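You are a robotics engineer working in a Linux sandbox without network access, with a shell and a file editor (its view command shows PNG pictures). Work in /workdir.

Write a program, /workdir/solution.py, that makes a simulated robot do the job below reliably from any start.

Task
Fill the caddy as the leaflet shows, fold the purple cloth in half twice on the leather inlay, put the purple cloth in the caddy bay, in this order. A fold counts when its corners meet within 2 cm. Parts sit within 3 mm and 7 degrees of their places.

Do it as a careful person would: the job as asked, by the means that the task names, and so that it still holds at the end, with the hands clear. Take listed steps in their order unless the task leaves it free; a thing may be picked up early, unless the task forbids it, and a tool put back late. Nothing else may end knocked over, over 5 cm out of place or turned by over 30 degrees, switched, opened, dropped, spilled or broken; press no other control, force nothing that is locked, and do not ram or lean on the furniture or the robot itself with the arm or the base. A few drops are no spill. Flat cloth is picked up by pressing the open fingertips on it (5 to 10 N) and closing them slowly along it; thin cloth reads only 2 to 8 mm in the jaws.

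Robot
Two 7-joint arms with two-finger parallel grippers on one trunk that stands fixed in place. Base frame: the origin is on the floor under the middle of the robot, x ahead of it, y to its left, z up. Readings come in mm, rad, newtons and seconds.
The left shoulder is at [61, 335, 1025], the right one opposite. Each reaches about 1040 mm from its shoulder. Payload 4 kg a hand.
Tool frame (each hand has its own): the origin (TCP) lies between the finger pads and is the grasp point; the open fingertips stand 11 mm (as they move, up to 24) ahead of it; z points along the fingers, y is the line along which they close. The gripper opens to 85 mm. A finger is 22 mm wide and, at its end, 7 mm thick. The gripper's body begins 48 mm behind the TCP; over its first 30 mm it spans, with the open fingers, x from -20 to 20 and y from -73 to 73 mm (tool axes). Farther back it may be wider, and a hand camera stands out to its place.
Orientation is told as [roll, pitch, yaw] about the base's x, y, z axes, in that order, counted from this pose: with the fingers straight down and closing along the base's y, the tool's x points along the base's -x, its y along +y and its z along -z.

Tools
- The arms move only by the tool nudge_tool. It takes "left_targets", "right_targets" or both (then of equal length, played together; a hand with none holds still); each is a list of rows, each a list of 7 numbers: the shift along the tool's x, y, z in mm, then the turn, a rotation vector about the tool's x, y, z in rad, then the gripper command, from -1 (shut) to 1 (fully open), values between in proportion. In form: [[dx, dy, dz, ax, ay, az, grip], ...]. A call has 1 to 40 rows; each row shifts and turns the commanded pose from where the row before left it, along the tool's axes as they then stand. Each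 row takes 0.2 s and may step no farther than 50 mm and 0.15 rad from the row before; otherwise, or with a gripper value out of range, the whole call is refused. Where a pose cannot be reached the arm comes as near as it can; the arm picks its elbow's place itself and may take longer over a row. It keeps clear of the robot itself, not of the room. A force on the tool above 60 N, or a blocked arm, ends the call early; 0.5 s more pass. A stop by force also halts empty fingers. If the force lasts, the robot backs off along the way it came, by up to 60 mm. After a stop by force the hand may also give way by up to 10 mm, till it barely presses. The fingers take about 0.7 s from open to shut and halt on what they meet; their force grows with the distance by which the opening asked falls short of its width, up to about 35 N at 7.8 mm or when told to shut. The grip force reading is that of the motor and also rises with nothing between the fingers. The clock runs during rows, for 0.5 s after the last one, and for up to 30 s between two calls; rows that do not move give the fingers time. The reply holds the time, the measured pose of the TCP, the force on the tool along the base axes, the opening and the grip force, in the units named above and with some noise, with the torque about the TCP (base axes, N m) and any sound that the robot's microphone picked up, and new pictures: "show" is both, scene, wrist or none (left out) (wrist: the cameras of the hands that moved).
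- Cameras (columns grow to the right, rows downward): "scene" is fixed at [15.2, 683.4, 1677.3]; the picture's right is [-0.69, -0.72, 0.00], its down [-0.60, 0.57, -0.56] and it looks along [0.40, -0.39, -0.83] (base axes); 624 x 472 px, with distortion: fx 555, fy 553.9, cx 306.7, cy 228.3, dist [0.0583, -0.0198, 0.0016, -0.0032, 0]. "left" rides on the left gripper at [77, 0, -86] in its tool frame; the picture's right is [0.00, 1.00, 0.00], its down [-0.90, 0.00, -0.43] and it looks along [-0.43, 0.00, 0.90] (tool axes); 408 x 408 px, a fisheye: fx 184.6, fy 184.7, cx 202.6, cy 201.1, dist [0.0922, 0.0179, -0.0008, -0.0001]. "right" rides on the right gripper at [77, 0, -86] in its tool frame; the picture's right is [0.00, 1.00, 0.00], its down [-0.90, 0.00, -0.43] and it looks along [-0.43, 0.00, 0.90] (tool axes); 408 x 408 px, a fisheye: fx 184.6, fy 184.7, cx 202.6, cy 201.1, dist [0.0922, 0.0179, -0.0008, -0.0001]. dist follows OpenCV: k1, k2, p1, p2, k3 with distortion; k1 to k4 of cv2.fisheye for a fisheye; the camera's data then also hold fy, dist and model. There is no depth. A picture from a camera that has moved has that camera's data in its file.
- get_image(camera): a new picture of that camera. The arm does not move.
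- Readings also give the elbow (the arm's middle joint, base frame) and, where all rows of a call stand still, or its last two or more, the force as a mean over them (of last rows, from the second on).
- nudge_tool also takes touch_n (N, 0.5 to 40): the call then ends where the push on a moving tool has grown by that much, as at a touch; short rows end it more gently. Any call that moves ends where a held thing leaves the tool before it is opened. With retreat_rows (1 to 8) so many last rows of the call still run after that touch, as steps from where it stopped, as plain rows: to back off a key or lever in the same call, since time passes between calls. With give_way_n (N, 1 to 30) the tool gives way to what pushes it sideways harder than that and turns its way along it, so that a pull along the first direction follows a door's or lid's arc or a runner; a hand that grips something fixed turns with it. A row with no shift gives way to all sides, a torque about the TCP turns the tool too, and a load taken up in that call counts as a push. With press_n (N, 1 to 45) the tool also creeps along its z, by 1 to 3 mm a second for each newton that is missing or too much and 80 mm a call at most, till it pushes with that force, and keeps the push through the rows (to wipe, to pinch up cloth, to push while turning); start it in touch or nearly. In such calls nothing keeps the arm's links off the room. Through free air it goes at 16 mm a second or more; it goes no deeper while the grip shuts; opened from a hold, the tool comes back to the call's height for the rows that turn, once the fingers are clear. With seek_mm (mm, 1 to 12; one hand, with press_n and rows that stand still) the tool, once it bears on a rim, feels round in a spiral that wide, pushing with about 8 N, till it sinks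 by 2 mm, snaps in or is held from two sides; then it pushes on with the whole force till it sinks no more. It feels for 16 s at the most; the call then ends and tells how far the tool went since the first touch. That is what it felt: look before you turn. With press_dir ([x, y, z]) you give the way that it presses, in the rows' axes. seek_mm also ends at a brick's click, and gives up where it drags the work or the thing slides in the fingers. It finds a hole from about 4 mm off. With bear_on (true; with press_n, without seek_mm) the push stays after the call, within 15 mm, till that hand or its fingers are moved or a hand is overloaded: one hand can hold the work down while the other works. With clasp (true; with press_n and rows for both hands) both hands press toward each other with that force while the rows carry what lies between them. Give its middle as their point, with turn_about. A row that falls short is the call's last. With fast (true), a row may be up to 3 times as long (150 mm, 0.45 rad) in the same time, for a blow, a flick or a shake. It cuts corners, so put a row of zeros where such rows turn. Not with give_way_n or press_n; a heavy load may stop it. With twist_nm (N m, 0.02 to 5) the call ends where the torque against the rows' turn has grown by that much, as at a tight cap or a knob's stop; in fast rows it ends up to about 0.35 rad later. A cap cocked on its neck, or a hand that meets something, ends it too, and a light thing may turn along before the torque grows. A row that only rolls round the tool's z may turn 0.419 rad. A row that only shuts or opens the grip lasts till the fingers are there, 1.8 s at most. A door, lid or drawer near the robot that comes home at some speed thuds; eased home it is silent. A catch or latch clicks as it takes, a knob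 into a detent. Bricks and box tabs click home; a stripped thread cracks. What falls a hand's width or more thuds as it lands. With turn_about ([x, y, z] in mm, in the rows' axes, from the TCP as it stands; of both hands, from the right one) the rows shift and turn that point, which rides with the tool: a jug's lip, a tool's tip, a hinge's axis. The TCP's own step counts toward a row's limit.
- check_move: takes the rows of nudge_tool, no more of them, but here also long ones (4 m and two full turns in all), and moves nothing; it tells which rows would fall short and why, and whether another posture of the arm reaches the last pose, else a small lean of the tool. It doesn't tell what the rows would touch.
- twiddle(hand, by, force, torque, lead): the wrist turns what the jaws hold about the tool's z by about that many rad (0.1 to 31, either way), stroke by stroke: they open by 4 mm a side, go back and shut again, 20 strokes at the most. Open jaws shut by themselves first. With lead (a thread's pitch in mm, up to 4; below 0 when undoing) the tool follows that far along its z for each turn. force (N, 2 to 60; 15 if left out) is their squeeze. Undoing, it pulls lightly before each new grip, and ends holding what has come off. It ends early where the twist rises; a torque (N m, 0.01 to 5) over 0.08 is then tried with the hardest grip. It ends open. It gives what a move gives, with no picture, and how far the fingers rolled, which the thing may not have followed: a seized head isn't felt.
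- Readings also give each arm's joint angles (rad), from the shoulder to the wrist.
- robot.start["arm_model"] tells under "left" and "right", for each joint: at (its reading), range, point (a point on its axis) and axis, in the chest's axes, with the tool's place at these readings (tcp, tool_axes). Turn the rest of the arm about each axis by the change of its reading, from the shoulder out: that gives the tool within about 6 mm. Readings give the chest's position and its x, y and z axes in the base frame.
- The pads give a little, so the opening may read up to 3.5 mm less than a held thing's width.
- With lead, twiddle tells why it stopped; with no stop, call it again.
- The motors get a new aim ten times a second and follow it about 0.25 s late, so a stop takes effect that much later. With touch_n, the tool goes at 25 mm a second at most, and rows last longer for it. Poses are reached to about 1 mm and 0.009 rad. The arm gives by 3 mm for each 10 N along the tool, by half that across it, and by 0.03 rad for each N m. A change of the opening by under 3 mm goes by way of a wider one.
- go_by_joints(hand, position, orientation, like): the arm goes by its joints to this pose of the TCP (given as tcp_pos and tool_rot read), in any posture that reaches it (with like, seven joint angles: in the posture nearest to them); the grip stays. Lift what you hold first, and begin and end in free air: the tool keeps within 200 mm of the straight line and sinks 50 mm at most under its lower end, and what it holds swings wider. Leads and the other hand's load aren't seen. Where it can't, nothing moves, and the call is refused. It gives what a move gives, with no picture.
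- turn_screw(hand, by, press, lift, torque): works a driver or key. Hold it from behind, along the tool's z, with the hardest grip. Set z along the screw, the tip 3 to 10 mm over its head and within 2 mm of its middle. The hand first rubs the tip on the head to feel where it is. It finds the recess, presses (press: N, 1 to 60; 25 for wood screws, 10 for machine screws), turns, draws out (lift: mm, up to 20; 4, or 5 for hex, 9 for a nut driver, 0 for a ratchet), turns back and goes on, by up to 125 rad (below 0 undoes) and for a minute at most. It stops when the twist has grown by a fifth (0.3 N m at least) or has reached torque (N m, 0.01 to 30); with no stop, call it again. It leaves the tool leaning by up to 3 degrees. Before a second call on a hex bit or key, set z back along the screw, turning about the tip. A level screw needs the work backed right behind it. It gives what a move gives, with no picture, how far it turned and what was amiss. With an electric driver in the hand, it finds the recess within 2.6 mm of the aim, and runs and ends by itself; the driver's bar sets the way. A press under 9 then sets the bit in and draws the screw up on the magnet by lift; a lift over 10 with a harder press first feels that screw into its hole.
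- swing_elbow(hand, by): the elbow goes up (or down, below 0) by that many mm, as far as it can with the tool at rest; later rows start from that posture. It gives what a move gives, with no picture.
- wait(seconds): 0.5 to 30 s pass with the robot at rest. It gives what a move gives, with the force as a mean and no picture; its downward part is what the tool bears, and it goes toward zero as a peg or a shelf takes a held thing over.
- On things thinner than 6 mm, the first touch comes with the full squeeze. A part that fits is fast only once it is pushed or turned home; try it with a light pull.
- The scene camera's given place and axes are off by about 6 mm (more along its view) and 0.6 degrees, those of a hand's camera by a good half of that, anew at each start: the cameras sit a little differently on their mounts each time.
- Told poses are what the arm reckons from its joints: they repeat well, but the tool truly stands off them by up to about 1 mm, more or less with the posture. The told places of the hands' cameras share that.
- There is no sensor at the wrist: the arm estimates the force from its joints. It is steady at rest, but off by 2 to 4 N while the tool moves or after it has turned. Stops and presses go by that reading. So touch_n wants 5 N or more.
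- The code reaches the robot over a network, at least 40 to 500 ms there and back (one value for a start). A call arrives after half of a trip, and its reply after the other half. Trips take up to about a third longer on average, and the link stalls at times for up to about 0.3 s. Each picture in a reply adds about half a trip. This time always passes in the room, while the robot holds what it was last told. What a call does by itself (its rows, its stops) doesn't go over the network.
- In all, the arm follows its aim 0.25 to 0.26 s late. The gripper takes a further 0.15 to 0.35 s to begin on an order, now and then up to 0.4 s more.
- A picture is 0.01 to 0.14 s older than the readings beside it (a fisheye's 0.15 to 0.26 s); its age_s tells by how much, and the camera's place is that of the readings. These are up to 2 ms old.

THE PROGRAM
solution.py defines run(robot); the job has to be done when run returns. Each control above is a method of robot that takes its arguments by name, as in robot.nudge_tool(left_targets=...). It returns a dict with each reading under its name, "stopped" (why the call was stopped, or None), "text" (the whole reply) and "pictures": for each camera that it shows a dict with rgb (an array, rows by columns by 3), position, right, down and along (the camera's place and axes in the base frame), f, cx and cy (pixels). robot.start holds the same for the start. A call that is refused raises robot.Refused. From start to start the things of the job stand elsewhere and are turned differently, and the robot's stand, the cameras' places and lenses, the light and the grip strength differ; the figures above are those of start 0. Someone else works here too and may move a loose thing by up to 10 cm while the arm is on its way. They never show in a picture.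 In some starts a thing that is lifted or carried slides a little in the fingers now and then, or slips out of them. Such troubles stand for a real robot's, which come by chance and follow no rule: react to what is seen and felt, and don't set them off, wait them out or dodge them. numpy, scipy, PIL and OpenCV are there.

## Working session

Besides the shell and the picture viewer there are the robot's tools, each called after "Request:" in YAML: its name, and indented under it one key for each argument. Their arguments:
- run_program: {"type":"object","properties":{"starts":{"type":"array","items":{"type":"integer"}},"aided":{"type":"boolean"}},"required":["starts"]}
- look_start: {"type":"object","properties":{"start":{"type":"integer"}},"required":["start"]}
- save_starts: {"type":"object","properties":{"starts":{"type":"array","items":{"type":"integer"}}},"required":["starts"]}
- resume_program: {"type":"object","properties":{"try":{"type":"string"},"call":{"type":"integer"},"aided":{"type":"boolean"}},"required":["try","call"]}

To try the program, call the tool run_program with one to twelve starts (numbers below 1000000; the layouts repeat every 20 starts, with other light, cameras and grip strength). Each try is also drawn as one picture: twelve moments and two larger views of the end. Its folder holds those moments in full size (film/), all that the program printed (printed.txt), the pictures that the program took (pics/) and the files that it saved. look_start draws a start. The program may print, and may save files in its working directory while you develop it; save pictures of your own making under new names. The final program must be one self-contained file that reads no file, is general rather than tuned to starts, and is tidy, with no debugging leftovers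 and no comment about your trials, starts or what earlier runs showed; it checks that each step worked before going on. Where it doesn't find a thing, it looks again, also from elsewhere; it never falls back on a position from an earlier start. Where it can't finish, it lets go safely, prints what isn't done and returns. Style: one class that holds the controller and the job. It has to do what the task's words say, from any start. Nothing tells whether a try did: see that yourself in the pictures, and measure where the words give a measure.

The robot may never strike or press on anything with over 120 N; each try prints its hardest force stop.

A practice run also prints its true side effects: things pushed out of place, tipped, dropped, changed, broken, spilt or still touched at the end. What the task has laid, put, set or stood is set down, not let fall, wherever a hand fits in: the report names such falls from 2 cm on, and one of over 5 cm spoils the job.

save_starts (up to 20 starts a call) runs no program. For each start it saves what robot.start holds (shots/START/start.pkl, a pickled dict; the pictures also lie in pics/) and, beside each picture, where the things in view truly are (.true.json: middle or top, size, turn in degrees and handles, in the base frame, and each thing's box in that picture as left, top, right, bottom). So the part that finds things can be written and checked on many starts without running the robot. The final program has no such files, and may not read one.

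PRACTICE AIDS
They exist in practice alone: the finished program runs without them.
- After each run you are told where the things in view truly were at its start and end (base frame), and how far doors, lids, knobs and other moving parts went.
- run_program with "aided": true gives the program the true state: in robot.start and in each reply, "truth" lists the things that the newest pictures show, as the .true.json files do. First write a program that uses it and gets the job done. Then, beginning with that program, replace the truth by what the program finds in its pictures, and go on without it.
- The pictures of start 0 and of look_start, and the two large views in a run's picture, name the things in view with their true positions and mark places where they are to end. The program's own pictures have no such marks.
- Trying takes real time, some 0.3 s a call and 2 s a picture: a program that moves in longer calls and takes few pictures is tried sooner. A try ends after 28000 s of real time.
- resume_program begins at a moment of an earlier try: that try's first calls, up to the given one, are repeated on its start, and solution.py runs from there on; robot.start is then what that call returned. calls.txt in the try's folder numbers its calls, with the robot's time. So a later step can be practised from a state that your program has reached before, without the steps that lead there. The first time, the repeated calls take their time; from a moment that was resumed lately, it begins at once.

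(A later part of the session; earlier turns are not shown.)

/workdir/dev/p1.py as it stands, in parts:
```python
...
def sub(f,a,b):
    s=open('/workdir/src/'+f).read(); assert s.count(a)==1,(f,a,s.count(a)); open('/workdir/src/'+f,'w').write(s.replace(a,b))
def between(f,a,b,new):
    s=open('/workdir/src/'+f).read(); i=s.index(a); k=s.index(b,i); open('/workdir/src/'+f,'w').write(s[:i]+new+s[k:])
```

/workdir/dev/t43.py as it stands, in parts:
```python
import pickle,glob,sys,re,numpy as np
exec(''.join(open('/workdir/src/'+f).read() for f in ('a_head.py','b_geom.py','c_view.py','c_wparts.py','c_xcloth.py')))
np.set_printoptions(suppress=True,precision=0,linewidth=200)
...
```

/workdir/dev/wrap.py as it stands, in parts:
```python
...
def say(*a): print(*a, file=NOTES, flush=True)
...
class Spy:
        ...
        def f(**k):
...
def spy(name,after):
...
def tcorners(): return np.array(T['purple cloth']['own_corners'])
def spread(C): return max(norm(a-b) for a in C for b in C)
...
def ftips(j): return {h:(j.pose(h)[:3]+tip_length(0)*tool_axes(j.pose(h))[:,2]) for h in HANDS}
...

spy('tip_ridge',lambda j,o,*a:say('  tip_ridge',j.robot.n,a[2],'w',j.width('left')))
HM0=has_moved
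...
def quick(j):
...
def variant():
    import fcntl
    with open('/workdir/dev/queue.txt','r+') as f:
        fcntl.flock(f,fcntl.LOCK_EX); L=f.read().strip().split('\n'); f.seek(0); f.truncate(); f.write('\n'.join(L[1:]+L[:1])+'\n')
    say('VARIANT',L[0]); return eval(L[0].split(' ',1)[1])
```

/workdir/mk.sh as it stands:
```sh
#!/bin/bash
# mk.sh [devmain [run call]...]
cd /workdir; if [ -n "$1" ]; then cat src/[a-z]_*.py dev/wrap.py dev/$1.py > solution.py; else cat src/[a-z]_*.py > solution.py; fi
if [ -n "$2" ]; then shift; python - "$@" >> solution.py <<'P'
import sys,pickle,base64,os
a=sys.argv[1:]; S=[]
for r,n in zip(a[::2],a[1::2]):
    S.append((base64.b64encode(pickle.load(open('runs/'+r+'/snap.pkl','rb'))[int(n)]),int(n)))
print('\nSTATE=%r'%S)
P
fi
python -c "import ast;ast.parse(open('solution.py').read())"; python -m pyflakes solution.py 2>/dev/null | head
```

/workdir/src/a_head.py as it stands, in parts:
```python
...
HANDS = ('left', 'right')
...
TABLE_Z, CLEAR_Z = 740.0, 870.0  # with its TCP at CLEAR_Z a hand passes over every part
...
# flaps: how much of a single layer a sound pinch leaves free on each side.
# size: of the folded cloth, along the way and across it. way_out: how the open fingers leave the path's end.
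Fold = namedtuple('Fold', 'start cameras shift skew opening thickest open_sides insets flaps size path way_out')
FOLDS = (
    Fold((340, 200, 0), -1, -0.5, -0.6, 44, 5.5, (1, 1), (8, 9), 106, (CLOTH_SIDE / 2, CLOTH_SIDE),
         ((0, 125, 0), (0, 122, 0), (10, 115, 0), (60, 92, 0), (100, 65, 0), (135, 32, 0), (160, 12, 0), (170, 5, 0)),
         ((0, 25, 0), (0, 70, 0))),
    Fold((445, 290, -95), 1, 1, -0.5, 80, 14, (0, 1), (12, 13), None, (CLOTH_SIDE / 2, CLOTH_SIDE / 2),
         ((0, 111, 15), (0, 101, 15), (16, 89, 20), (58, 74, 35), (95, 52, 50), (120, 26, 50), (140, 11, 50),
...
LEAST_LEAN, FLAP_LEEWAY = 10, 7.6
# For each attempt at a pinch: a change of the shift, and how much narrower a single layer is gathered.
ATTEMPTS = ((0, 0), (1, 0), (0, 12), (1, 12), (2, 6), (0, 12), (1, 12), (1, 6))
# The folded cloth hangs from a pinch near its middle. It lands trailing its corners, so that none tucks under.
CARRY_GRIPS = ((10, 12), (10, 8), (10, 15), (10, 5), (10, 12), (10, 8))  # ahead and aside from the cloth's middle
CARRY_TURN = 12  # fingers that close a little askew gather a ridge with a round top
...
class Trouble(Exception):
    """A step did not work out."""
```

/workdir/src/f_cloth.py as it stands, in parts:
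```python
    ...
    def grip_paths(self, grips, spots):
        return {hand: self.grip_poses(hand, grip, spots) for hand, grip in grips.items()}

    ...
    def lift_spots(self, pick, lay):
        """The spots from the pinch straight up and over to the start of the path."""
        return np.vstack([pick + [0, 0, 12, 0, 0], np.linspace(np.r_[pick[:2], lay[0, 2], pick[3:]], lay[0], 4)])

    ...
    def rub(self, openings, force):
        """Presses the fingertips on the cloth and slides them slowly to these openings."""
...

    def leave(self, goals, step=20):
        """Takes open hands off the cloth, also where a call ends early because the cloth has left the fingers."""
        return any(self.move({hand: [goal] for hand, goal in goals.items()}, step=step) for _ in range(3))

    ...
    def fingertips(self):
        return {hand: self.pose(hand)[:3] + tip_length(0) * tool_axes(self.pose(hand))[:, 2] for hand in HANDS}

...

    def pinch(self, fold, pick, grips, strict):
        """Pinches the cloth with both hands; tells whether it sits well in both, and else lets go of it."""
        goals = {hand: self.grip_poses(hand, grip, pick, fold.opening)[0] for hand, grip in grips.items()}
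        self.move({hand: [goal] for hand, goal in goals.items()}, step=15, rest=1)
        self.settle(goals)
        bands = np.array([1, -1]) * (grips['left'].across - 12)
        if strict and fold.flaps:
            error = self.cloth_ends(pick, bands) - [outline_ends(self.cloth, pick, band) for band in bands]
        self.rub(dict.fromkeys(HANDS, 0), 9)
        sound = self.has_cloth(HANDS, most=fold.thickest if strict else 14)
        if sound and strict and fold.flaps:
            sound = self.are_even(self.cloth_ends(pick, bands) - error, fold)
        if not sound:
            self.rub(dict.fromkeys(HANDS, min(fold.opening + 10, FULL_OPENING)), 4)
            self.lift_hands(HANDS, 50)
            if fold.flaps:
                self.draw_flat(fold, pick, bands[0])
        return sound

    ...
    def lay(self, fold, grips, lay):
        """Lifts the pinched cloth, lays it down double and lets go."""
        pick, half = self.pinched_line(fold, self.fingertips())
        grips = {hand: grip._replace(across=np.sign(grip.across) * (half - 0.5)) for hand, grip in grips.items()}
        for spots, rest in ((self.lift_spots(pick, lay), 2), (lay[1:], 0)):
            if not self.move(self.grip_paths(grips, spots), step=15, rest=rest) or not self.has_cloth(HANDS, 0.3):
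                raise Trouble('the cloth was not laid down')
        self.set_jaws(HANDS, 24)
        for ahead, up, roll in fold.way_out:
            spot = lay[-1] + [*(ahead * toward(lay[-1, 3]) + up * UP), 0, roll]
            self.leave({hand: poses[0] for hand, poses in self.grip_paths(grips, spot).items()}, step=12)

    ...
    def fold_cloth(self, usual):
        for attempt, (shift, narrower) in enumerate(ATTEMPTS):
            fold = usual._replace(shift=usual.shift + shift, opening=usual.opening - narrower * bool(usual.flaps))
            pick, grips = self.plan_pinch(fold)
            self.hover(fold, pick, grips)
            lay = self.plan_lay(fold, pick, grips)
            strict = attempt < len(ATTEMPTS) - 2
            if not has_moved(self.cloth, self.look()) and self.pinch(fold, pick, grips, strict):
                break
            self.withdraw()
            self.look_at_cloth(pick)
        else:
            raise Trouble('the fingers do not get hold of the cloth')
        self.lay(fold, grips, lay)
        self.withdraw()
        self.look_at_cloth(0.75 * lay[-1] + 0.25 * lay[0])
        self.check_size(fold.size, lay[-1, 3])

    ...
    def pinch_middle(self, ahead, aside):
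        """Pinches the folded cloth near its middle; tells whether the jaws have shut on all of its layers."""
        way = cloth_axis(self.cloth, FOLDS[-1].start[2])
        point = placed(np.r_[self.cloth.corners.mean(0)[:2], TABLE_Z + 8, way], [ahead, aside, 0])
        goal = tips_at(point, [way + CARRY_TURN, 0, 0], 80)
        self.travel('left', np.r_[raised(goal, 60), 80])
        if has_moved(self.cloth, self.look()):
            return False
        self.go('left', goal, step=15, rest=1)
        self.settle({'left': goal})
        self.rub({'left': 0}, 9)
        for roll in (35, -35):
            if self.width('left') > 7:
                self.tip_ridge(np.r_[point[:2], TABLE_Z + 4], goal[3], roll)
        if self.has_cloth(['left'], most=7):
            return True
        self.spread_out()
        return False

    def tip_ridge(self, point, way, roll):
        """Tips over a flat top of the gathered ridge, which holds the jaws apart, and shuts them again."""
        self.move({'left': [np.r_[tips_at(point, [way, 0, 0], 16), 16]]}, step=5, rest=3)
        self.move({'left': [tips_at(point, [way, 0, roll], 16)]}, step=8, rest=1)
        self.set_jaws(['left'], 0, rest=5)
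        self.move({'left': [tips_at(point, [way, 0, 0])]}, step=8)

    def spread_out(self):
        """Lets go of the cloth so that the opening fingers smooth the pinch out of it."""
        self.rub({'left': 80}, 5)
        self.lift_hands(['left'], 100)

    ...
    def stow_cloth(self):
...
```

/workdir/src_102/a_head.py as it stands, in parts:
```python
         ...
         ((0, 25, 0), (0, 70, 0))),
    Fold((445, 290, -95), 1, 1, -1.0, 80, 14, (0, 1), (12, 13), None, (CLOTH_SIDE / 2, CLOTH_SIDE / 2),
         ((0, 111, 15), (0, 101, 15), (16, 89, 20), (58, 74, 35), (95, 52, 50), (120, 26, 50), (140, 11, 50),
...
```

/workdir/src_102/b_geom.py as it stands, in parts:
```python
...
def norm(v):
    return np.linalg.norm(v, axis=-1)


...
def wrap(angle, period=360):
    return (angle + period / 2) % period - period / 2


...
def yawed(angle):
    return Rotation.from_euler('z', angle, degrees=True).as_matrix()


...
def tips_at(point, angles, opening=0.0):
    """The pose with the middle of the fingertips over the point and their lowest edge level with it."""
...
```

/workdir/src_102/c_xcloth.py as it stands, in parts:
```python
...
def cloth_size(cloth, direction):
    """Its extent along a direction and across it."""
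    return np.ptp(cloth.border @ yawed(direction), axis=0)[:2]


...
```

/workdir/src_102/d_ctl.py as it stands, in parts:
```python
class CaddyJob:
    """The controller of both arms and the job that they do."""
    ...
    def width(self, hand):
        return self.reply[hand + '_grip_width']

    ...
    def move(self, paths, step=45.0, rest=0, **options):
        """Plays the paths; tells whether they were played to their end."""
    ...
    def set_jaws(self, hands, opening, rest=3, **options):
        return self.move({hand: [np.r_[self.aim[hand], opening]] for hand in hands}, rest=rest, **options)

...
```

View /workdir/v/a.png

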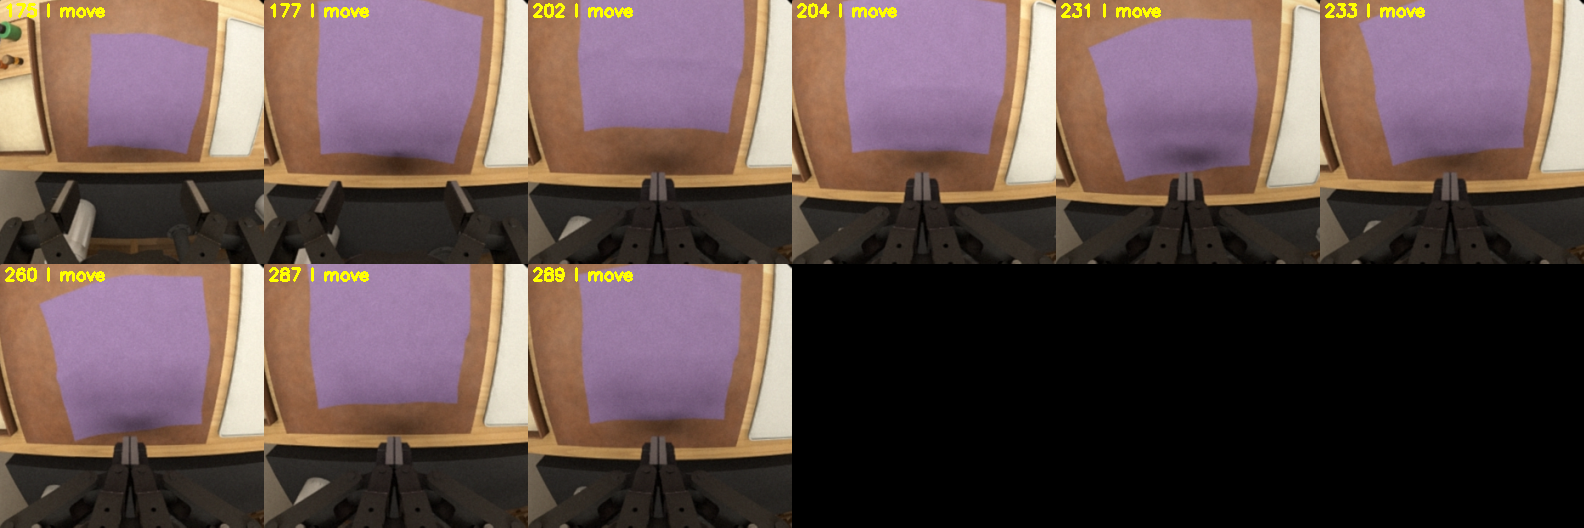

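```bash
cd /workdir; python - <<'P'
exec(open('/workdir/dev/p1.py').read())
sub('a_head.py',"Fold((445, 290, -95), 1, 1, -0.5, 80,","Fold((445, 290, -95), 1, 1, -1.0, 80,")
between('a_head.py',"# For each attempt at a pinch","# The folded cloth hangs",'''# For each attempt at a pinch: a change of the shift, how much wider a single layer is gathered, and the push in N.
ATTEMPTS = ((0, 0, 9), (1, 0, 13), (0, 12, 13), (1, -12, 16), (2, 6, 16), (0, 12, 13), (1, 12, 16), (0, 18, 16))
''')
between('a_head.py',"# size: of the folded cloth","FOLDS = (",'''# passes: how often the cloth is laid before the hands let go; a second pass takes the slack out of the upper layer.
# size: of the folded cloth, along the way and across it. way_out: how the open fingers leave the path's end.
Fold = namedtuple('Fold', 'start cameras shift skew opening thickest open_sides insets flaps passes size path way_out')
''')
sub('a_head.py',"(8, 9), 106, (CLOTH","(8, 9), 106, 2, (CLOTH")
sub('a_head.py',"(12, 13), None, (CLOTH","(12, 13), None, 1, (CLOTH")
sub('f_cloth.py',"def pinch(self, fold, pick, grips, strict):","def pinch(self, fold, pick, grips, force, strict):")
sub('f_cloth.py',"        self.rub(dict.fromkeys(HANDS, 0), 9)\n","        self.rub(dict.fromkeys(HANDS, 0), force)\n        if not fold.flaps:\n            self.tip_ridge(35, 35)\n")
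between('f_cloth.py',"        for spots, rest in ((self.lift_spots(pick, lay), 2)","        self.set_jaws(HANDS, 24)",'''        for start in [pick] + [lay[-1]] * (fold.passes - 1):
            for spots, rest in ((self.lift_spots(start, lay), 2), (lay[1:], 0)):
                if not self.move(self.grip_paths(grips, spots), step=15, rest=rest) or not self.has_cloth(HANDS, 0.3):
                    raise Trouble('the cloth was not laid down')
''')
between('f_cloth.py',"        for attempt, (shift, narrower)","            pick, grips = self.plan_pinch",'''        for attempt, (shift, wider, force) in enumerate(ATTEMPTS):
            fold = usual._replace(shift=usual.shift + shift)
            if usual.flaps:
                fold = fold._replace(opening=usual.opening + wider, flaps=usual.flaps - wider / 2)
''')
sub('f_cloth.py',"self.pinch(fold, pick, grips, strict)","self.pinch(fold, pick, grips, force, strict)")
between('f_cloth.py',"        for roll in (35, -35):\n","        if self.has_cloth(['left'], most=7)","        self.tip_ridge(35, -35)\n")
between('f_cloth.py',"    def tip_ridge(","    def spread_out(","")
sub('f_cloth.py',"    def leave(self, goals",'''    def tip_ridge(self, *rolls):
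        """Where a flat top of the gathered ridge holds the left jaws apart, tips it over by shutting them aslant."""
        point, upright = np.r_[self.fingertips()['left'][:2], TABLE_Z + 4], self.aim['left'][3:]
        for roll in rolls:
            if self.width('left') > 6:
                self.move({'left': [np.r_[tips_at(point, upright, 16), 16]]}, step=5, rest=3)
                self.move({'left': [tips_at(point, upright + [0, 0, roll], 16)]}, step=8, rest=1)
                self.set_jaws(['left'], 0, rest=5)
                self.move({'left': [tips_at(point, upright)]}, step=8)

    def leave(self, goals''')
s=open('/workdir/dev/wrap.py').read()
s=s.replace("spy('tip_ridge',lambda j,o,*a:say('  tip_ridge',j.robot.n,a[2],'w',j.width('left')))","""TIP0=CaddyJob.tip_ridge
def _tip(j,*rolls):
    w=j.width('left'); n=j.robot.n; TIP0(j,*rolls)
    if w>6: say('    tip',rolls,j.robot.n-n,'w',w,'>',j.width('left'))
CaddyJob.tip_ridge=_tip""")
open('/workdir/dev/wrap.py','w').write(s)
P
cat > dev/m38.py <<'P'
I=lambda x:' '.join('%d'%v for v in np.round(x))
def cq(j,tag):
    j.move({'left':[j.aim['left']]},show='wrist'); C=tcorners()[[3,0,1,2]]; D=(C-ftips(j)['left'])@yawed(j.aim['left'][3]-CARRY_TURN)
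    say('    '+tag,j.robot.n,'w',j.width('left'),'ac',I(D[:,1]),'z',I(D[:,2]))
def main(j):
    global FOLDS
    passes,=variant()
    FOLDS=(FOLDS[0],FOLDS[1]._replace(passes=passes))
    lh=CaddyJob.lift_hands; hc=CaddyJob.has_cloth
    def lift_hands(j,hands,by):
        if by==130: cq(j,'cpin')
        lh(j,hands,by)
    def has_cloth(j,hands,least=0.7,most=np.inf):
        if least==0.3 and j.aim['left'][2]<820 and norm(tcorners()[0]-tcorners()[3])<100 and cloth_size(j.cloth,0).min()<200:
            j.move({'right':[j.aim['right']]},show='wrist'); C=tcorners()[[3,0,1,2]]; D=(C-C.mean(0))@yawed(-95)
            say('    laid %.0f'%spread(C),'al',I(D[:,0]),'ac',I(D[:,1]))
        return hc(j,hands,least,most)
    CaddyJob.lift_hands=lift_hands; CaddyJob.has_cloth=has_cloth
    spy('are_even',lambda j,o,f,fold:say('    flaps',f.round().astype(int).tolist(),o))
    quick(j); j.fold_cloth(FOLDS[0]); j.fold_cloth(FOLDS[1])
    j.waiting=[]; j.seen={}
    fh=CaddyJob.find_holes
    try: j.stow_cloth()
    except Trouble as e: say('TROUBLE',e)
P
cat > dev/d2.sh <<'P'
#!/bin/bash
for R in /workdir/runs/$1_*; do python - $R <<'Q'
import sys,re
R=sys.argv[1]; L=open(R+'/notes.txt').read().split('\n'); out=[]
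for l in L:
    l=re.sub(r' +',' ',l).replace('[ ','[').strip()
    if l.startswith('VARIANT'): out.append(l.split(' ',2)[2])
    elif l.startswith('pk pinched'): out.append('w '+' '.join(l.split(' w ')[1].split()[:2]))
    elif l.startswith('flaps') and 'False' in l: out.append(l[6:-6].replace(',',''))
    elif 'strip' in l and l.startswith('cloth'): out.append('S '+l.split('top-bottom ')[1].split(' len')[0])
    elif 'SPREAD' in l: out.append('SP'+l.split('SPREAD')[1].split(' z ')[0].replace('(c3 c0 c1 c2) along ','').replace(' across ',''))
    elif l.startswith(('tip','laid','cpin','TROUBLE','SOUND','has_moved','CYC')) or 'Error' in l: out.append(l[:70])
    elif l.startswith('STOP') and 'held thing' not in l: out.append('STOP '+l.split()[1])
print(R.split('start')[-1],' | '.join(out))
Q
done
P
chmod +x dev/d2.sh; printf '0 1,\n1 2,\n' > dev/queue.txt; ./mk.sh m38; grep -n "def find_holes" -A22 src/e_parts.py
```

```text
32:    def find_holes(self, view):
33-        """Finds the caddy anew, near where it was, and fits it to its free holes."""
34-        for back in (0, 60, 120):
35-            if back:
36-                view = self.look(camera_over(placed(self.caddy, [90 - back, 0, 0]), CLEAR_Z + back, [0, 15, 0]))
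37-            spot, score = find_caddy([view], self.waiting, self.caddy, 130, self.caddy[3] + np.arange(-45, 46, 2.0))
38-            if score > 0.25:
39-                self.caddy = spot
40-                if self.waiting:
41-                    self.caddy = fit_caddy([view], spot, self.waiting)[0]
42-                return
43-        raise Trouble('the caddy is not in sight')
44-
45-    def hole(self, part):
46-        return placed(self.caddy, [*part.hole[:2], 0])
47-
48-    def on_table(self, points):
49-        """Which points lie where a loose part may be: on the table or in the bay, and not under the leaflet."""
50-        on_leaflet, on_caddy = ((points - spot[:3]) @ yawed(spot[3]) for spot in (self.leaflet, self.caddy))
51-        return ((points[..., 0] > self.inlay[0] - INLAY_SIDE / 2 - 35)
52-                & ((on_leaflet[..., 0] < -5) | (abs(on_leaflet[..., 1]) > LEAFLET_WIDTH / 2))
53-                & ((abs(on_caddy[..., :2]) > CADDY_SIZE / 2 + 6).any(-1)
54-                   | (abs(on_caddy[..., :2] - BAY_MIDDLE) < BAY_SIZE / 2 - 7).all(-1)))
```

```bash
cd /workdir; sed -i '/j.waiting=\[\]; j.seen={}/d; /fh=CaddyJob.find_holes/d' dev/m38.py; ./mk.sh m38
```

```text
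(no output)
```

Request:
run_program:
  starts: [909,741,921,905,929,941,922,927,934,902,903,914]
  aided: true

```text
start 909: the program ran to its end; ended at 344 s after 159 calls; force stops 0; side effects: none; picture: runs/104_start909/film.png
truly, at the start (base frame, mm): silver dip jar middle [430.0, 55.0, 766.0], turned -124.0 degrees; polish bottle middle [585.0, 36.0, 780.0], turned -55.0 degrees; rinse bottle middle [410.0, -277.0, 777.0], turned 171.0 degrees; rouge stick middle [334.0, -119.0, 773.0], turned -28.0 degrees; swab tube middle [242.0, -19.0, 772.0], turned -53.0 degrees; wax stick middle [475.0, -51.0, 774.0], turned 131.0 degrees; dusting brush middle [242.0, -161.0, 776.0], turned -127.0 degrees; purple cloth middle [394.0, 142.0, 740.0], its own corners [[275.0, 281.0, 741.0], [255.0, 32.0, 741.0], [506.0, 10.0, 741.0], [526.0, 258.0, 742.0]], 100% lying open; leather inlay top [420.0, 180.0, 740.0], turned -90.0 degrees; caddy bay top [359.0, 470.0, 745.0], turned -90.0 degrees; caddy middle [415.0, 470.0, 754.0], turned -90.0 degrees; grey goods tray middle [415.0, -95.0, 745.0], turned -90.0 degrees; silver care set leaflet middle [738.0, 163.0, 873.0], turned -87.0 degrees
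truly, at the end (base frame, mm): silver dip jar middle [540.0, 530.0, 770.0], turned -125.0 degrees; polish bottle middle [541.0, 467.0, 785.0], turned -130.0 degrees; rinse bottle middle [410.0, -277.0, 777.0], turned 171.0 degrees; rouge stick middle [334.0, -119.0, 773.0], turned -28.0 degrees; swab tube middle [480.0, 488.0, 777.0], turned -45.0 degrees; wax stick middle [475.0, -51.0, 774.0], turned 131.0 degrees; dusting brush middle [242.0, -161.0, 776.0], turned -127.0 degrees; purple cloth middle [366.0, 461.0, 757.0], its own corners [[307.0, 518.0, 746.0], [329.0, 515.0, 746.0], [332.0, 523.0, 746.0], [325.0, 526.0, 746.0]], 20% lying open; leather inlay top [420.0, 180.0, 740.0], turned -90.0 degrees; caddy bay top [359.0, 470.0, 745.0], turned -90.0 degrees; caddy middle [415.0, 470.0, 754.0], turned -90.0 degrees

start 741: the program ran to its end; ended at 314 s after 136 calls; force stops 0; side effects: none; picture: runs/104_start741/film.png
truly, at the start (base frame, mm): silver dip jar middle [315.0, 94.0, 765.0], turned -146.0 degrees; polish bottle middle [469.0, 126.0, 781.0], turned 57.0 degrees; rinse bottle middle [457.0, -129.0, 777.0], turned 115.0 degrees; rouge stick middle [281.0, -82.0, 773.0], turned -134.0 degrees; swab tube middle [557.0, -22.0, 776.0], turned 141.0 degrees; wax stick middle [341.0, -49.0, 774.0], turned -45.0 degrees; dusting brush middle [375.0, -237.0, 776.0], turned 149.0 degrees; purple cloth middle [422.0, 228.0, 740.0], its own corners [[294.0, 359.0, 741.0], [289.0, 110.0, 740.0], [542.0, 103.0, 741.0], [546.0, 352.0, 742.0]], 100% lying open; leather inlay top [420.0, 230.0, 740.0], turned -90.0 degrees; caddy bay top [359.0, 520.0, 745.0], turned -90.0 degrees; grey goods tray middle [415.0, -44.0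, 745.0], turned -90.0 degrees; caddy middle [415.0, 520.0, 754.0], turned -90.0 degrees; silver care set leaflet middle [764.0, 305.0, 873.0], turned -85.0 degrees
truly, at the end (base frame, mm): silver dip jar middle [539.0, 580.0, 770.0], turned -151.0 degrees; polish bottle middle [542.0, 516.0, 785.0], turned 4.0 degrees; rinse bottle middle [457.0, -129.0, 777.0], turned 115.0 degrees; rouge stick middle [281.0, -82.0, 773.0], turned -134.0 degrees; swab tube middle [557.0, -22.0, 776.0], turned 141.0 degrees; wax stick middle [341.0, -49.0, 774.0], turned -45.0 degrees; dusting brush middle [375.0, -237.0, 776.0], turned 149.0 degrees; purple cloth middle [360.0, 511.0, 753.0], its own corners [[298.0, 569.0, 749.0], [304.0, 559.0, 746.0], [306.0, 568.0, 746.0], [296.0, 568.0, 747.0]], 24% lying open; leather inlay top [420.0, 230.0, 740.0], turned -90.0 degrees; caddy bay top [359.0, 520.0, 745.0], turned -90.0 degrees; caddy middle [415.0, 520.0, 754.0], turned -90.0 degrees

start 921: the program ran to its end; ended at 314 s after 138 calls; force stops 0; side effects: none; picture: runs/104_start921/film.png
truly, at the start (base frame, mm): silver dip jar middle [315.0, 94.0, 765.0], turned -146.0 degrees; polish bottle middle [469.0, 126.0, 781.0], turned 57.0 degrees; rinse bottle middle [457.0, -129.0, 777.0], turned 115.0 degrees; rouge stick middle [281.0, -82.0, 773.0], turned -134.0 degrees; swab tube middle [557.0, -22.0, 776.0], turned 141.0 degrees; wax stick middle [341.0, -49.0, 774.0], turned -45.0 degrees; dusting brush middle [375.0, -237.0, 776.0], turned 149.0 degrees; purple cloth middle [422.0, 228.0, 740.0], its own corners [[294.0, 359.0, 741.0], [289.0, 110.0, 740.0], [542.0, 103.0, 741.0], [546.0, 352.0, 742.0]], 100% lying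 open; leather inlay top [420.0, 230.0, 740.0], turned -90.0 degrees; caddy bay top [359.0, 520.0, 745.0], turned -90.0 degrees; caddy middle [415.0, 520.0, 754.0], turned -90.0 degrees; grey goods tray middle [415.0, -44.0, 745.0], turned -90.0 degrees; silver care set leaflet middle [764.0, 305.0, 873.0], turned -85.0 degrees
truly, at the end (base frame, mm): silver dip jar middle [539.0, 580.0, 770.0], turned -150.0 degrees; polish bottle middle [541.0, 517.0, 785.0], turned 0.0 degrees; rinse bottle middle [457.0, -129.0, 777.0], turned 115.0 degrees; rouge stick middle [281.0, -82.0, 773.0], turned -134.0 degrees; swab tube middle [557.0, -22.0, 776.0], turned 141.0 degrees; wax stick middle [341.0, -49.0, 774.0], turned -45.0 degrees; dusting brush middle [375.0, -237.0, 776.0], turned 149.0 degrees; purple cloth middle [356.0, 510.0, 750.0], its own corners [[292.0, 572.0, 749.0], [298.0, 560.0, 746.0], [299.0, 563.0, 746.0], [297.0, 571.0, 746.0]], 25% lying open; leather inlay top [420.0, 230.0, 740.0], turned -90.0 degrees; caddy bay top [359.0, 520.0, 745.0], turned -90.0 degrees; caddy middle [415.0, 520.0, 754.0], turned -90.0 degrees

start 905: the program ran to its end; ended at 1065 s after 283 calls; force stops 0; side effects: none; picture: runs/104_start905/film.png
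truly, at the start (base frame, mm): silver dip jar middle [776.0, -57.0, 765.0], turned -7.0 degrees; polish bottle middle [453.0, -70.0, 784.0], turned -68.0 degrees; rinse bottle middle [548.0, -198.0, 777.0], turned -89.0 degrees; rouge stick middle [370.0, -169.0, 769.0], turned -134.0 degrees; swab tube middle [388.0, -38.0, 772.0], turned -109.0 degrees; wax stick middle [645.0, -82.0, 774.0], turned 52.0 degrees; dusting brush middle [716.0, 121.0, 776.0], turned -76.0 degrees; purple cloth middle [580.0, 127.0, 740.0], its own corners [[445.0, 250.0, 741.0], [454.0, 1.0, 741.0], [706.0, 8.0, 741.0], [697.0, 256.0, 742.0]], 100% lying open; leather inlay top [570.0, 180.0, 740.0], turned -90.0 degrees; caddy bay top [509.0, 470.0, 745.0], turned -90.0 degrees; caddy middle [565.0, 470.0, 754.0], turned -90.0 degrees; silver care set leaflet middle [887.0, 261.0, 873.0], turned -83.0 degrees
truly, at the end (base frame, mm): silver dip jar middle [802.0, -55.0, 765.0], turned -22.0 degrees; polish bottle middle [564.0, 227.0, 759.0], turned 91.0 degrees; rinse bottle middle [548.0, -198.0, 777.0], turned -89.0 degrees; rouge stick middle [370.0, -169.0, 769.0], turned -134.0 degrees; swab tube middle [383.0, -38.0, 772.0], turned -111.0 degrees; wax stick middle [641.0, -30.0, 774.0], turned 52.0 degrees; dusting brush middle [630.0, 400.0, 781.0], turned -81.0 degrees; purple cloth middle [502.0, 451.0, 757.0], its own corners [[435.0, 511.0, 747.0], [479.0, 485.0, 746.0], [449.0, 501.0, 746.0], [451.0, 528.0, 746.0]], 23% lying open; leather inlay top [570.0, 180.0, 740.0], turned -90.0 degrees; caddy bay top [508.0, 470.0, 745.0], turned -90.0 degrees; caddy middle [565.0, 470.0, 754.0], turned -90.0 degrees

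start 929: the program ran to its end; ended at 352 s after 148 calls; force stops 0; side effects: none; picture: runs/104_start929/film.png
truly, at the start (base frame, mm): silver dip jar middle [430.0, 55.0, 766.0], turned -124.0 degrees; polish bottle middle [585.0, 36.0, 780.0], turned -55.0 degrees; rinse bottle middle [410.0, -277.0, 777.0], turned 171.0 degrees; rouge stick middle [334.0, -119.0, 773.0], turned -28.0 degrees; swab tube middle [242.0, -19.0, 772.0], turned -53.0 degrees; wax stick middle [475.0, -51.0, 774.0], turned 131.0 degrees; dusting brush middle [242.0, -161.0, 776.0], turned -127.0 degrees; purple cloth middle [394.0, 142.0, 740.0], its own corners [[275.0, 281.0, 741.0], [255.0, 32.0, 741.0], [506.0, 10.0, 741.0], [526.0, 258.0, 742.0]], 100% lying open; leather inlay top [420.0, 180.0, 740.0], turned -90.0 degrees; caddy bay top [359.0, 470.0, 745.0], turned -90.0 degrees; grey goods tray middle [415.0, -95.0, 745.0], turned -90.0 degrees; caddy middle [415.0, 470.0, 754.0], turned -90.0 degrees; silver care set leaflet middle [738.0, 163.0, 873.0], turned -87.0 degrees
truly, at the end (base frame, mm): silver dip jar middle [539.0, 530.0, 770.0], turned -124.0 degrees; polish bottle middle [541.0, 466.0, 785.0], turned -131.0 degrees; rinse bottle middle [410.0, -277.0, 777.0], turned 171.0 degrees; rouge stick middle [334.0, -119.0, 773.0], turned -28.0 degrees; swab tube middle [482.0, 488.0, 777.0], turned -46.0 degrees; wax stick middle [475.0, -51.0, 774.0], turned 131.0 degrees; dusting brush middle [242.0, -161.0, 776.0], turned -127.0 degrees; purple cloth middle [356.0, 463.0, 750.0], its own corners [[288.0, 518.0, 748.0], [298.0, 518.0, 746.0], [303.0, 522.0, 746.0], [294.0, 521.0, 746.0]], 26% lying open; leather inlay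 top [420.0, 180.0, 740.0], turned -90.0 degrees; caddy bay top [358.0, 470.0, 745.0], turned -90.0 degrees; caddy middle [415.0, 470.0, 754.0], turned -90.0 degrees

start 941: the program ran to its end; ended at 327 s after 134 calls; force stops 0; side effects: none; picture: runs/104_start941/film.png
truly, at the start (base frame, mm): silver dip jar middle [315.0, 94.0, 765.0], turned -146.0 degrees; polish bottle middle [469.0, 127.0, 781.0], turned 57.0 degrees; rinse bottle middle [457.0, -129.0, 777.0], turned 115.0 degrees; rouge stick middle [281.0, -82.0, 773.0], turned -134.0 degrees; swab tube middle [557.0, -22.0, 776.0], turned 141.0 degrees; wax stick middle [341.0, -49.0, 774.0], turned -45.0 degrees; dusting brush middle [376.0, -237.0, 776.0], turned 149.0 degrees; purple cloth middle [421.0, 229.0, 740.0], its own corners [[294.0, 359.0, 741.0], [289.0, 110.0, 740.0], [542.0, 103.0, 741.0], [546.0, 352.0, 742.0]], 100% lying open; leather inlay top [420.0, 230.0, 740.0], turned -90.0 degrees; caddy bay top [358.0, 520.0, 745.0], turned -90.0 degrees; caddy middle [415.0, 520.0, 754.0], turned -90.0 degrees; grey goods tray middle [415.0, -44.0, 745.0], turned -90.0 degrees; silver care set leaflet middle [764.0, 306.0, 873.0], turned -85.0 degrees
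truly, at the end (base frame, mm): silver dip jar middle [540.0, 580.0, 770.0], turned -152.0 degrees; polish bottle middle [541.0, 517.0, 785.0], turned -1.0 degrees; rinse bottle middle [457.0, -129.0, 777.0], turned 115.0 degrees; rouge stick middle [281.0, -82.0, 773.0], turned -134.0 degrees; swab tube middle [557.0, -22.0, 776.0], turned 141.0 degrees; wax stick middle [341.0, -49.0, 774.0], turned -45.0 degrees; dusting brush middle [376.0, -237.0, 776.0], turned 149.0 degrees; purple cloth middle [354.0, 510.0, 752.0], its own corners [[285.0, 566.0, 749.0], [308.0, 568.0, 746.0], [306.0, 567.0, 746.0], [301.0, 573.0, 746.0]], 23% lying open; leather inlay top [420.0, 230.0, 740.0], turned -90.0 degrees; caddy bay top [358.0, 520.0, 745.0], turned -90.0 degrees; caddy middle [415.0, 520.0, 754.0], turned -90.0 degrees

start 922: the program ran to its end; ended at 402 s after 160 calls; force stops 0; side effects: none; picture: runs/104_start922/film.png
truly, at the start (base frame, mm): silver dip jar middle [406.0, -4.0, 766.0], turned -179.0 degrees; polish bottle middle [634.0, -130.0, 784.0], turned 123.0 degrees; rinse bottle middle [362.0, -277.0, 777.0], turned 143.0 degrees; rouge stick middle [362.0, -182.0, 773.0], turned -162.0 degrees; swab tube middle [667.0, 4.0, 772.0], turned -151.0 degrees; wax stick middle [500.0, -293.0, 770.0], turned -147.0 degrees; dusting brush middle [396.0, -104.0, 780.0], turned 11.0 degrees; purple cloth middle [503.0, 75.0, 740.0], its own corners [[376.0, 207.0, 741.0], [369.0, -42.0, 741.0], [622.0, -51.0, 741.0], [628.0, 198.0, 742.0]], 100% lying open; leather inlay top [520.0, 130.0, 740.0], turned -90.0 degrees; caddy bay top [459.0, 420.0, 745.0], turned -90.0 degrees; grey goods tray middle [498.0, -147.0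, 745.0], turned -91.0 degrees; caddy middle [515.0, 420.0, 754.0], turned -90.0 degrees; silver care set leaflet middle [831.0, 212.0, 873.0], turned -83.0 degrees
truly, at the end (base frame, mm): silver dip jar middle [639.0, 480.0, 770.0], turned 166.0 degrees; polish bottle middle [634.0, -130.0, 784.0], turned 123.0 degrees; rinse bottle middle [362.0, -277.0, 777.0], turned 143.0 degrees; rouge stick middle [362.0, -182.0, 773.0], turned -162.0 degrees; swab tube middle [581.0, 439.0, 777.0], turned -81.0 degrees; wax stick middle [500.0, -293.0, 770.0], turned -147.0 degrees; dusting brush middle [381.0, -82.0, 757.0], turned -159.0 degrees; purple cloth middle [443.0, 407.0, 753.0], its own corners [[387.0, 468.0, 749.0], [390.0, 462.0, 746.0], [394.0, 466.0, 747.0], [387.0, 470.0, 747.0]], 24% lying open; leather inlay top [520.0, 130.0, 740.0], turned -90.0 degrees; caddy bay top [459.0, 420.0, 745.0], turned -90.0 degrees; caddy middle [515.0, 420.0, 754.0], turned -90.0 degrees

start 927: the program ran to its end; ended at 253 s after 117 calls; force stops 0; side effects: none; picture: runs/104_start927/film.png
truly, at the start (base frame, mm): silver dip jar middle [546.0, 80.0, 765.0], turned 39.0 degrees; polish bottle middle [414.0, -145.0, 780.0], turned 62.0 degrees; rinse bottle middle [444.0, -1.0, 781.0], turned -11.0 degrees; rouge stick middle [530.0, -163.0, 769.0], turned -5.0 degrees; swab tube middle [344.0, 130.0, 772.0], turned -26.0 degrees; wax stick middle [320.0, -91.0, 770.0], turned -119.0 degrees; dusting brush middle [717.0, 20.0, 776.0], turned 35.0 degrees; purple cloth middle [583.0, 235.0, 740.0], its own corners [[432.0, 338.0, 741.0], [476.0, 93.0, 741.0], [725.0, 135.0, 741.0], [681.0, 380.0, 742.0]], 100% lying open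; leather inlay top [520.0, 230.0, 740.0], turned -90.0 degrees; caddy bay top [459.0, 520.0, 745.0], turned -90.0 degrees; grey goods tray middle [515.0, -45.0, 745.0], turned -90.0 degrees; caddy middle [515.0, 520.0, 754.0], turned -90.0 degrees
truly, at the end (base frame, mm): silver dip jar middle [640.0, 580.0, 770.0], turned 48.0 degrees; polish bottle middle [414.0, -145.0, 780.0], turned 62.0 degrees; rinse bottle middle [355.0, 145.0, 756.0], turned 139.0 degrees; rouge stick middle [530.0, -163.0, 769.0], turned -5.0 degrees; swab tube middle [581.0, 538.0, 777.0], turned 1.0 degrees; wax stick middle [320.0, -91.0, 770.0], turned -119.0 degrees; dusting brush middle [717.0, 20.0, 776.0], turned 35.0 degrees; purple cloth middle [461.0, 202.0, 741.0], its own corners [[397.0, 331.0, 742.0], [400.0, 81.0, 741.0], [406.0, 79.0, 741.0], [407.0, 327.0, 741.0]], 53% lying open; leather inlay top [520.0, 230.0, 740.0], turned -90.0 degrees; caddy bay top [459.0, 520.0, 745.0], turned -90.0 degrees; grey goods tray middle [515.0, -44.0, 745.0], turned -90.0 degrees; caddy middle [515.0, 520.0, 754.0], turned -90.0 degrees; silver care set leaflet middle [862.0, 253.0, 873.0], turned -91.0 degrees
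annot lay the cloth down together')
<run_path>.Trouble: the arms cannot lay the cloth down together

start 934: the program ran to its end; ended at 344 s after 160 calls; force stops 0; side effects: none; picture: runs/104_start934/film.png
truly, at the start (base frame, mm): silver dip jar middle [587.0, -10.0, 769.0], turned 104.0 degrees; polish bottle middle [395.0, 129.0, 780.0], turned -13.0 degrees; rinse bottle middle [385.0, -155.0, 777.0], turned -41.0 degrees; rouge stick middle [385.0, -31.0, 773.0], turned -124.0 degrees; swab tube middle [678.0, 152.0, 773.0], turned 112.0 degrees; wax stick middle [397.0, 48.0, 770.0], turned 135.0 degrees; dusting brush middle [556.0, -199.0, 776.0], turned 35.0 degrees; purple cloth middle [583.0, 237.0, 740.0], its own corners [[432.0, 340.0, 741.0], [477.0, 95.0, 741.0], [725.0, 137.0, 741.0], [680.0, 382.0, 742.0]], 100% lying open; leather inlay top [520.0, 230.0, 740.0], turned -90.0 degrees; caddy bay top [459.0, 520.0, 745.0], turned -90.0 degrees; caddy middle [515.0, 520.0, 754.0], turned -90.0 degrees; grey goods tray middle [487.0, -46.0, 745.0], turned -90.0 degrees; silver care set leaflet middle [876.0, 356.0, 873.0], turned -79.0 degrees
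truly, at the end (base frame, mm): silver dip jar middle [587.0, -10.0, 769.0], turned 104.0 degrees; polish bottle middle [641.0, 517.0, 785.0], turned -9.0 degrees; rinse bottle middle [385.0, -155.0, 777.0], turned -41.0 degrees; rouge stick middle [385.0, -31.0, 773.0], turned -124.0 degrees; swab tube middle [581.0, 538.0, 777.0], turned 60.0 degrees; wax stick middle [581.0, 493.0, 775.0], turned -153.0 degrees; dusting brush middle [556.0, -199.0, 776.0], turned 35.0 degrees; purple cloth middle [457.0, 511.0, 750.0], its own corners [[388.0, 570.0, 748.0], [399.0, 559.0, 746.0], [401.0, 564.0, 746.0], [393.0, 570.0, 746.0]], 26% lying open; leather inlay top [520.0, 230.0, 740.0], turned -90.0 degrees; caddy bay top [459.0, 520.0, 745.0], turned -90.0 degrees; caddy middle [515.0, 520.0, 754.0], turned -90.0 degrees

start 902: the program ran to its end; ended at 429 s after 159 calls; force stops 0; side effects: none; picture: runs/104_start902/film.png
truly, at the start (base frame, mm): silver dip jar middle [406.0, -4.0, 766.0], turned -179.0 degrees; polish bottle middle [634.0, -130.0, 784.0], turned 123.0 degrees; rinse bottle middle [362.0, -277.0, 777.0], turned 143.0 degrees; rouge stick middle [362.0, -182.0, 773.0], turned -162.0 degrees; swab tube middle [667.0, 4.0, 772.0], turned -151.0 degrees; wax stick middle [500.0, -293.0, 770.0], turned -147.0 degrees; dusting brush middle [396.0, -104.0, 780.0], turned 11.0 degrees; purple cloth middle [503.0, 75.0, 740.0], its own corners [[376.0, 207.0, 741.0], [369.0, -42.0, 741.0], [622.0, -51.0, 741.0], [628.0, 198.0, 742.0]], 100% lying open; leather inlay top [520.0, 130.0, 740.0], turned -90.0 degrees; caddy bay top [459.0, 420.0, 745.0], turned -90.0 degrees; grey goods tray middle [498.0, -147.0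, 745.0], turned -91.0 degrees; caddy middle [515.0, 420.0, 754.0], turned -90.0 degrees
truly, at the end (base frame, mm): silver dip jar middle [639.0, 480.0, 770.0], turned 178.0 degrees; polish bottle middle [634.0, -130.0, 784.0], turned 123.0 degrees; rinse bottle middle [362.0, -277.0, 777.0], turned 143.0 degrees; rouge stick middle [362.0, -182.0, 773.0], turned -162.0 degrees; swab tube middle [581.0, 438.0, 777.0], turned -82.0 degrees; wax stick middle [500.0, -293.0, 770.0], turned -147.0 degrees; dusting brush middle [397.0, -74.0, 756.0], turned -2.0 degrees; purple cloth middle [462.0, 411.0, 751.0], its own corners [[401.0, 467.0, 749.0], [396.0, 455.0, 746.0], [407.0, 465.0, 747.0], [402.0, 470.0, 747.0]], 25% lying open; leather inlay top [520.0, 130.0, 740.0], turned -90.0 degrees; caddy bay top [459.0, 420.0, 745.0], turned -90.0 degrees; caddy middle [515.0, 420.0, 754.0], turned -90.0 degrees

start 903: the program ran to its end; ended at 167 s after 77 calls; force stops 0; side effects: none; picture: runs/104_start903/film.png
truly, at the start (base frame, mm): silver dip jar middle [530.0, -230.0, 765.0], turned -24.0 degrees; polish bottle middle [646.0, 100.0, 780.0], turned -132.0 degrees; rinse bottle middle [759.0, 2.0, 777.0], turned 112.0 degrees; rouge stick middle [450.0, -200.0, 769.0], turned 121.0 degrees; swab tube middle [333.0, 19.0, 772.0], turned 111.0 degrees; wax stick middle [527.0, -58.0, 774.0], turned 104.0 degrees; dusting brush middle [646.0, -16.0, 780.0], turned -81.0 degrees; purple cloth middle [522.0, 228.0, 740.0], its own corners [[394.0, 359.0, 741.0], [389.0, 110.0, 741.0], [642.0, 103.0, 740.0], [646.0, 352.0, 742.0]], 100% lying open; leather inlay top [520.0, 230.0, 740.0], turned -90.0 degrees; caddy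 bay top [459.0, 520.0, 745.0], turned -90.0 degrees; grey goods tray middle [515.0, -45.0, 745.0], turned -90.0 degrees; caddy middle [515.0, 520.0, 754.0], turned -90.0 degrees
truly, at the end (base frame, mm): silver dip jar middle [530.0, -230.0, 765.0], turned -24.0 degrees; polish bottle middle [640.0, 517.0, 785.0], turned -138.0 degrees; rinse bottle middle [759.0, 2.0, 777.0], turned 112.0 degrees; rouge stick middle [450.0, -200.0, 769.0], turned 121.0 degrees; swab tube middle [333.0, 19.0, 772.0], turned 111.0 degrees; wax stick middle [527.0, -58.0, 774.0], turned 104.0 degrees; dusting brush middle [646.0, -16.0, 780.0], turned -81.0 degrees; purple cloth middle [460.0, 200.0, 742.0], its own corners [[397.0, 328.0, 742.0], [400.0, 78.0, 742.0], [402.0, 78.0, 741.0], [407.0, 327.0, 741.0]], 54% lying open; leather inlay top [520.0, 230.0, 740.0], turned -90.0 degrees; caddy bay top [458.0, 520.0, 745.0], turned -90.0 degrees; grey goods tray middle [515.0, -45.0, 745.0], turned -90.0 degrees; caddy middle [515.0, 520.0, 754.0], turned -90.0 degrees; silver care set leaflet middle [869.0, 289.0, 873.0], turned -104.0 degrees
annot lay the cloth down together')
<run_path>.Trouble: the arms cannot lay the cloth down together

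start 914: the program ran to its end; ended at 771 s after 355 calls; force stops 0; side effects: none; picture: runs/104_start914/film.png
truly, at the start (base frame, mm): silver dip jar middle [587.0, -10.0, 769.0], turned 104.0 degrees; polish bottle middle [395.0, 129.0, 780.0], turned -13.0 degrees; rinse bottle middle [385.0, -155.0, 777.0], turned -41.0 degrees; rouge stick middle [385.0, -31.0, 773.0], turned -124.0 degrees; swab tube middle [678.0, 152.0, 773.0], turned 112.0 degrees; wax stick middle [397.0, 48.0, 770.0], turned 135.0 degrees; dusting brush middle [556.0, -199.0, 776.0], turned 35.0 degrees; purple cloth middle [583.0, 237.0, 740.0], its own corners [[432.0, 340.0, 741.0], [477.0, 95.0, 741.0], [725.0, 137.0, 741.0], [680.0, 382.0, 742.0]], 100% lying open; leather inlay top [520.0, 230.0, 740.0], turned -90.0 degrees; caddy bay top [459.0, 520.0, 745.0], turned -90.0 degrees; caddy middle [515.0, 520.0, 754.0], turned -90.0 degrees; grey goods tray middle [487.0, -46.0, 745.0], turned -90.0 degrees
truly, at the end (base frame, mm): silver dip jar middle [587.0, -10.0, 769.0], turned 104.0 degrees; polish bottle middle [642.0, 517.0, 785.0], turned -9.0 degrees; rinse bottle middle [385.0, -155.0, 777.0], turned -41.0 degrees; rouge stick middle [385.0, -31.0, 773.0], turned -124.0 degrees; swab tube middle [581.0, 537.0, 777.0], turned 60.0 degrees; wax stick middle [581.0, 493.0, 775.0], turned -153.0 degrees; dusting brush middle [556.0, -199.0, 776.0], turned 35.0 degrees; purple cloth middle [445.0, 508.0, 755.0], its own corners [[383.0, 561.0, 748.0], [386.0, 547.0, 746.0], [403.0, 569.0, 746.0], [390.0, 567.0, 746.0]], 22% lying open; leather inlay top [520.0, 230.0, 740.0], turned -90.0 degrees; caddy bay top [459.0, 520.0, 745.0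], turned -90.0 degrees; caddy middle [515.0, 520.0, 754.0], turned -90.0 degrees
```

```bash
cd /workdir; ./dev/d2.sh 104
```

```text
741 2, | w 2.0 2.0 | S L [7 -1 -1] R [3 0 0] | w 2.3 3.3 | laid 20 al -2 -3 6 -1 ac -5 -9 5 10 | laid 19 al -1 -4 7 -2 ac -5 -9 3 10 | SP 19 [-1 -2 6 -3][-5 -9 4 10] | cpin 129 w 4.0 ac -69 -68 -56 -52 z -1 3 -1 0 | SP 12 [-2 -3 7 -2][-5 -3 3 5]
902 1, | TROUBLE in grasp 49 the fingers met something at the swab tube | w 1.9 1.9 | S L [7 -1 -1] R [3 -1 0] | w 2.9 3.2 | laid 14 al -2 -1 4 -1 ac 3 -8 -1 6 | SP 14 [-2 -2 5 -1][3 -8 -1 6] | tip (35, -35) 8 w 7.7 > 3.2 | cpin 152 w 3.2 ac -63 -62 -63 -62 z -6 -3 -7 -7 | SP 16 [-6 -3 9 0][1 0 -6 6]
903 2, | w 3.3 3.7 | S L [10 -1 -1] R [2 0 -1] | TROUBLE in plan_lay 77 the arms cannot lay the cloth down together
905 2, | has_moved! 53 [576.5 128.4 743. ] [579.8 156.2 741.2] | w 2.1 77.3 | w 5.2 22.8 | w 1.8 3.8 | [[110 106] [107 130]] | w 2.1 85.8 | w 2.4 2.1 | [[98 94] [109 112]] | STOP 196 | STOP 198 | w 2.1 5.2 | S L [25 2 0] R [-23 -22 0] | w 3.5 3.5 | laid 48 al -22 -10 25 7 ac 4 -9 14 -10 | laid 51 al -23 -10 27 6 ac 5 -7 13 -11 | SP 51 [-23 -10 27 7][5 -10 15 -10] | tip (35, -35) 4 w 8.0 > 3.8 | cpin 276 w 3.8 ac -49 -64 -17 -55 z -6 -4 -6 -6 | SP 51 [-22 -6 23 5][-1 -18 24 -5]
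909 1, | w 2.0 2.0 | S L [8 -3 -1] R [7 -2 0] | w 2.4 3.5 | laid 23 al -1 0 5 -4 ac -4 -12 5 11 | SP 24 [-2 -1 6 -3][-3 -13 5 11] | tip (35, -35) 4 w 6.8 > 3.5 | cpin 152 w 3.5 ac -47 -56 -37 -33 z -5 9 -5 -2 | SP 25 [-5 2 6 -2][2 -16 5 9]
914 1, | w 2.9 1.7 | [[114 96] [103 107]] | w 2.0 2.0 | [[100 107] [98 105]] | w 1.7 2.0 | [[92 105] [86 99]] | w 2.0 0.0 | w 1.7 2.3 | [[95 103] [90 95]] | w 0.0 2.0 | STOP 245 | STOP 247 | w 0.0 1.7 | w 2.0 2.0 | S L [11 -8 -1] R [10 -7 0] | w 4.9 2.9 | laid 26 al -5 -6 16 -5 ac 2 1 -9 6 | SP 26 [-5 -5 16 -6][3 0 -8 6] | cpin 346 w 4.1 ac -44 -59 -56 -40 z 1 5 -1 2 | SP 28 [-6 0 14 -7][0 -7 -5 13]
921 1, | w 2.0 2.0 | S L [10 0 -1] R [2 0 -1] | w 2.9 5.2 | laid 15 al -4 -5 7 2 ac 1 -7 -1 6 | SP 17 [-5 -3 8 0][2 -9 1 7] | STOP 128 | tip (35, -35) 4 w 8.1 > 3.2 | cpin 131 w 3.2 ac -63 -62 -59 -60 z -3 2 -5 -5 | SP 14 [-4 -6 7 4][1 -4 1 2]
922 2, | SOUND 34 heard: thud | TROUBLE in insert 34 the left hand did not get there: stopped in row 1 | w 2.8 1.9 | S L [10 -1 -1] R [3 0 0] | w 2.8 3.7 | laid 16 al -2 -2 3 1 ac -2 -8 2 8 | laid 19 al -2 -2 3 1 ac -3 -10 5 8 | SP 20 [-2 -2 4 0][-3 -11 5 9] | cpin 151 w 3.7 ac -62 -67 -55 -54 z 0 5 -1 1 | SP 9 [-3 -1 4 0][-3 -3 1 5]
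927 2, | TROUBLE in grasp 33 the left hand did not get there: stopped in row 4  | w 2.1 2.1 | S L [10 -4 -1] R [6 -2 0] | TROUBLE in plan_lay 117 the arms cannot lay the cloth down together
929 1, | w 2.8 1.9 | S L [11 -1 -1] R [5 -1 0] | w 10.8 4.0 | tip (35, 35) 4 w 10.8 > 3.1 | laid 18 al -1 2 3 -3 ac -1 -9 1 9 | SP 19 [-1 0 3 -1][-1 -10 1 9] | cpin 141 w 3.7 ac -56 -62 -56 -49 z 0 5 -2 -1 | SP 16 [-1 1 2 -2][-2 -8 2 7]
934 2, | w 2.0 2.0 | S L [9 -4 -1] R [8 -2 0] | w 2.7 3.1 | laid 21 al -3 -3 8 -3 ac -1 -10 -1 11 | laid 20 al -3 -3 7 -1 ac -1 -9 1 10 | SP 21 [-3 -2 7 -1][-1 -11 1 10] | cpin 153 w 3.5 ac -62 -64 -55 -48 z 0 6 -1 0 | SP 16 [-4 -5 7 2][-2 -7 3 6]
941 1, | w 2.1 2.1 | S L [10 -1 -1] R [3 0 0] | w 2.9 2.9 | laid 20 al -5 -2 4 2 ac 0 -11 3 8 | SP 20 [-5 -1 5 1][-1 -11 2 9] | cpin 127 w 3.9 ac -43 -65 -35 -35 z 0 -2 -2 1 | SP 23 [-4 2 1 2][1 -15 8 6]
```

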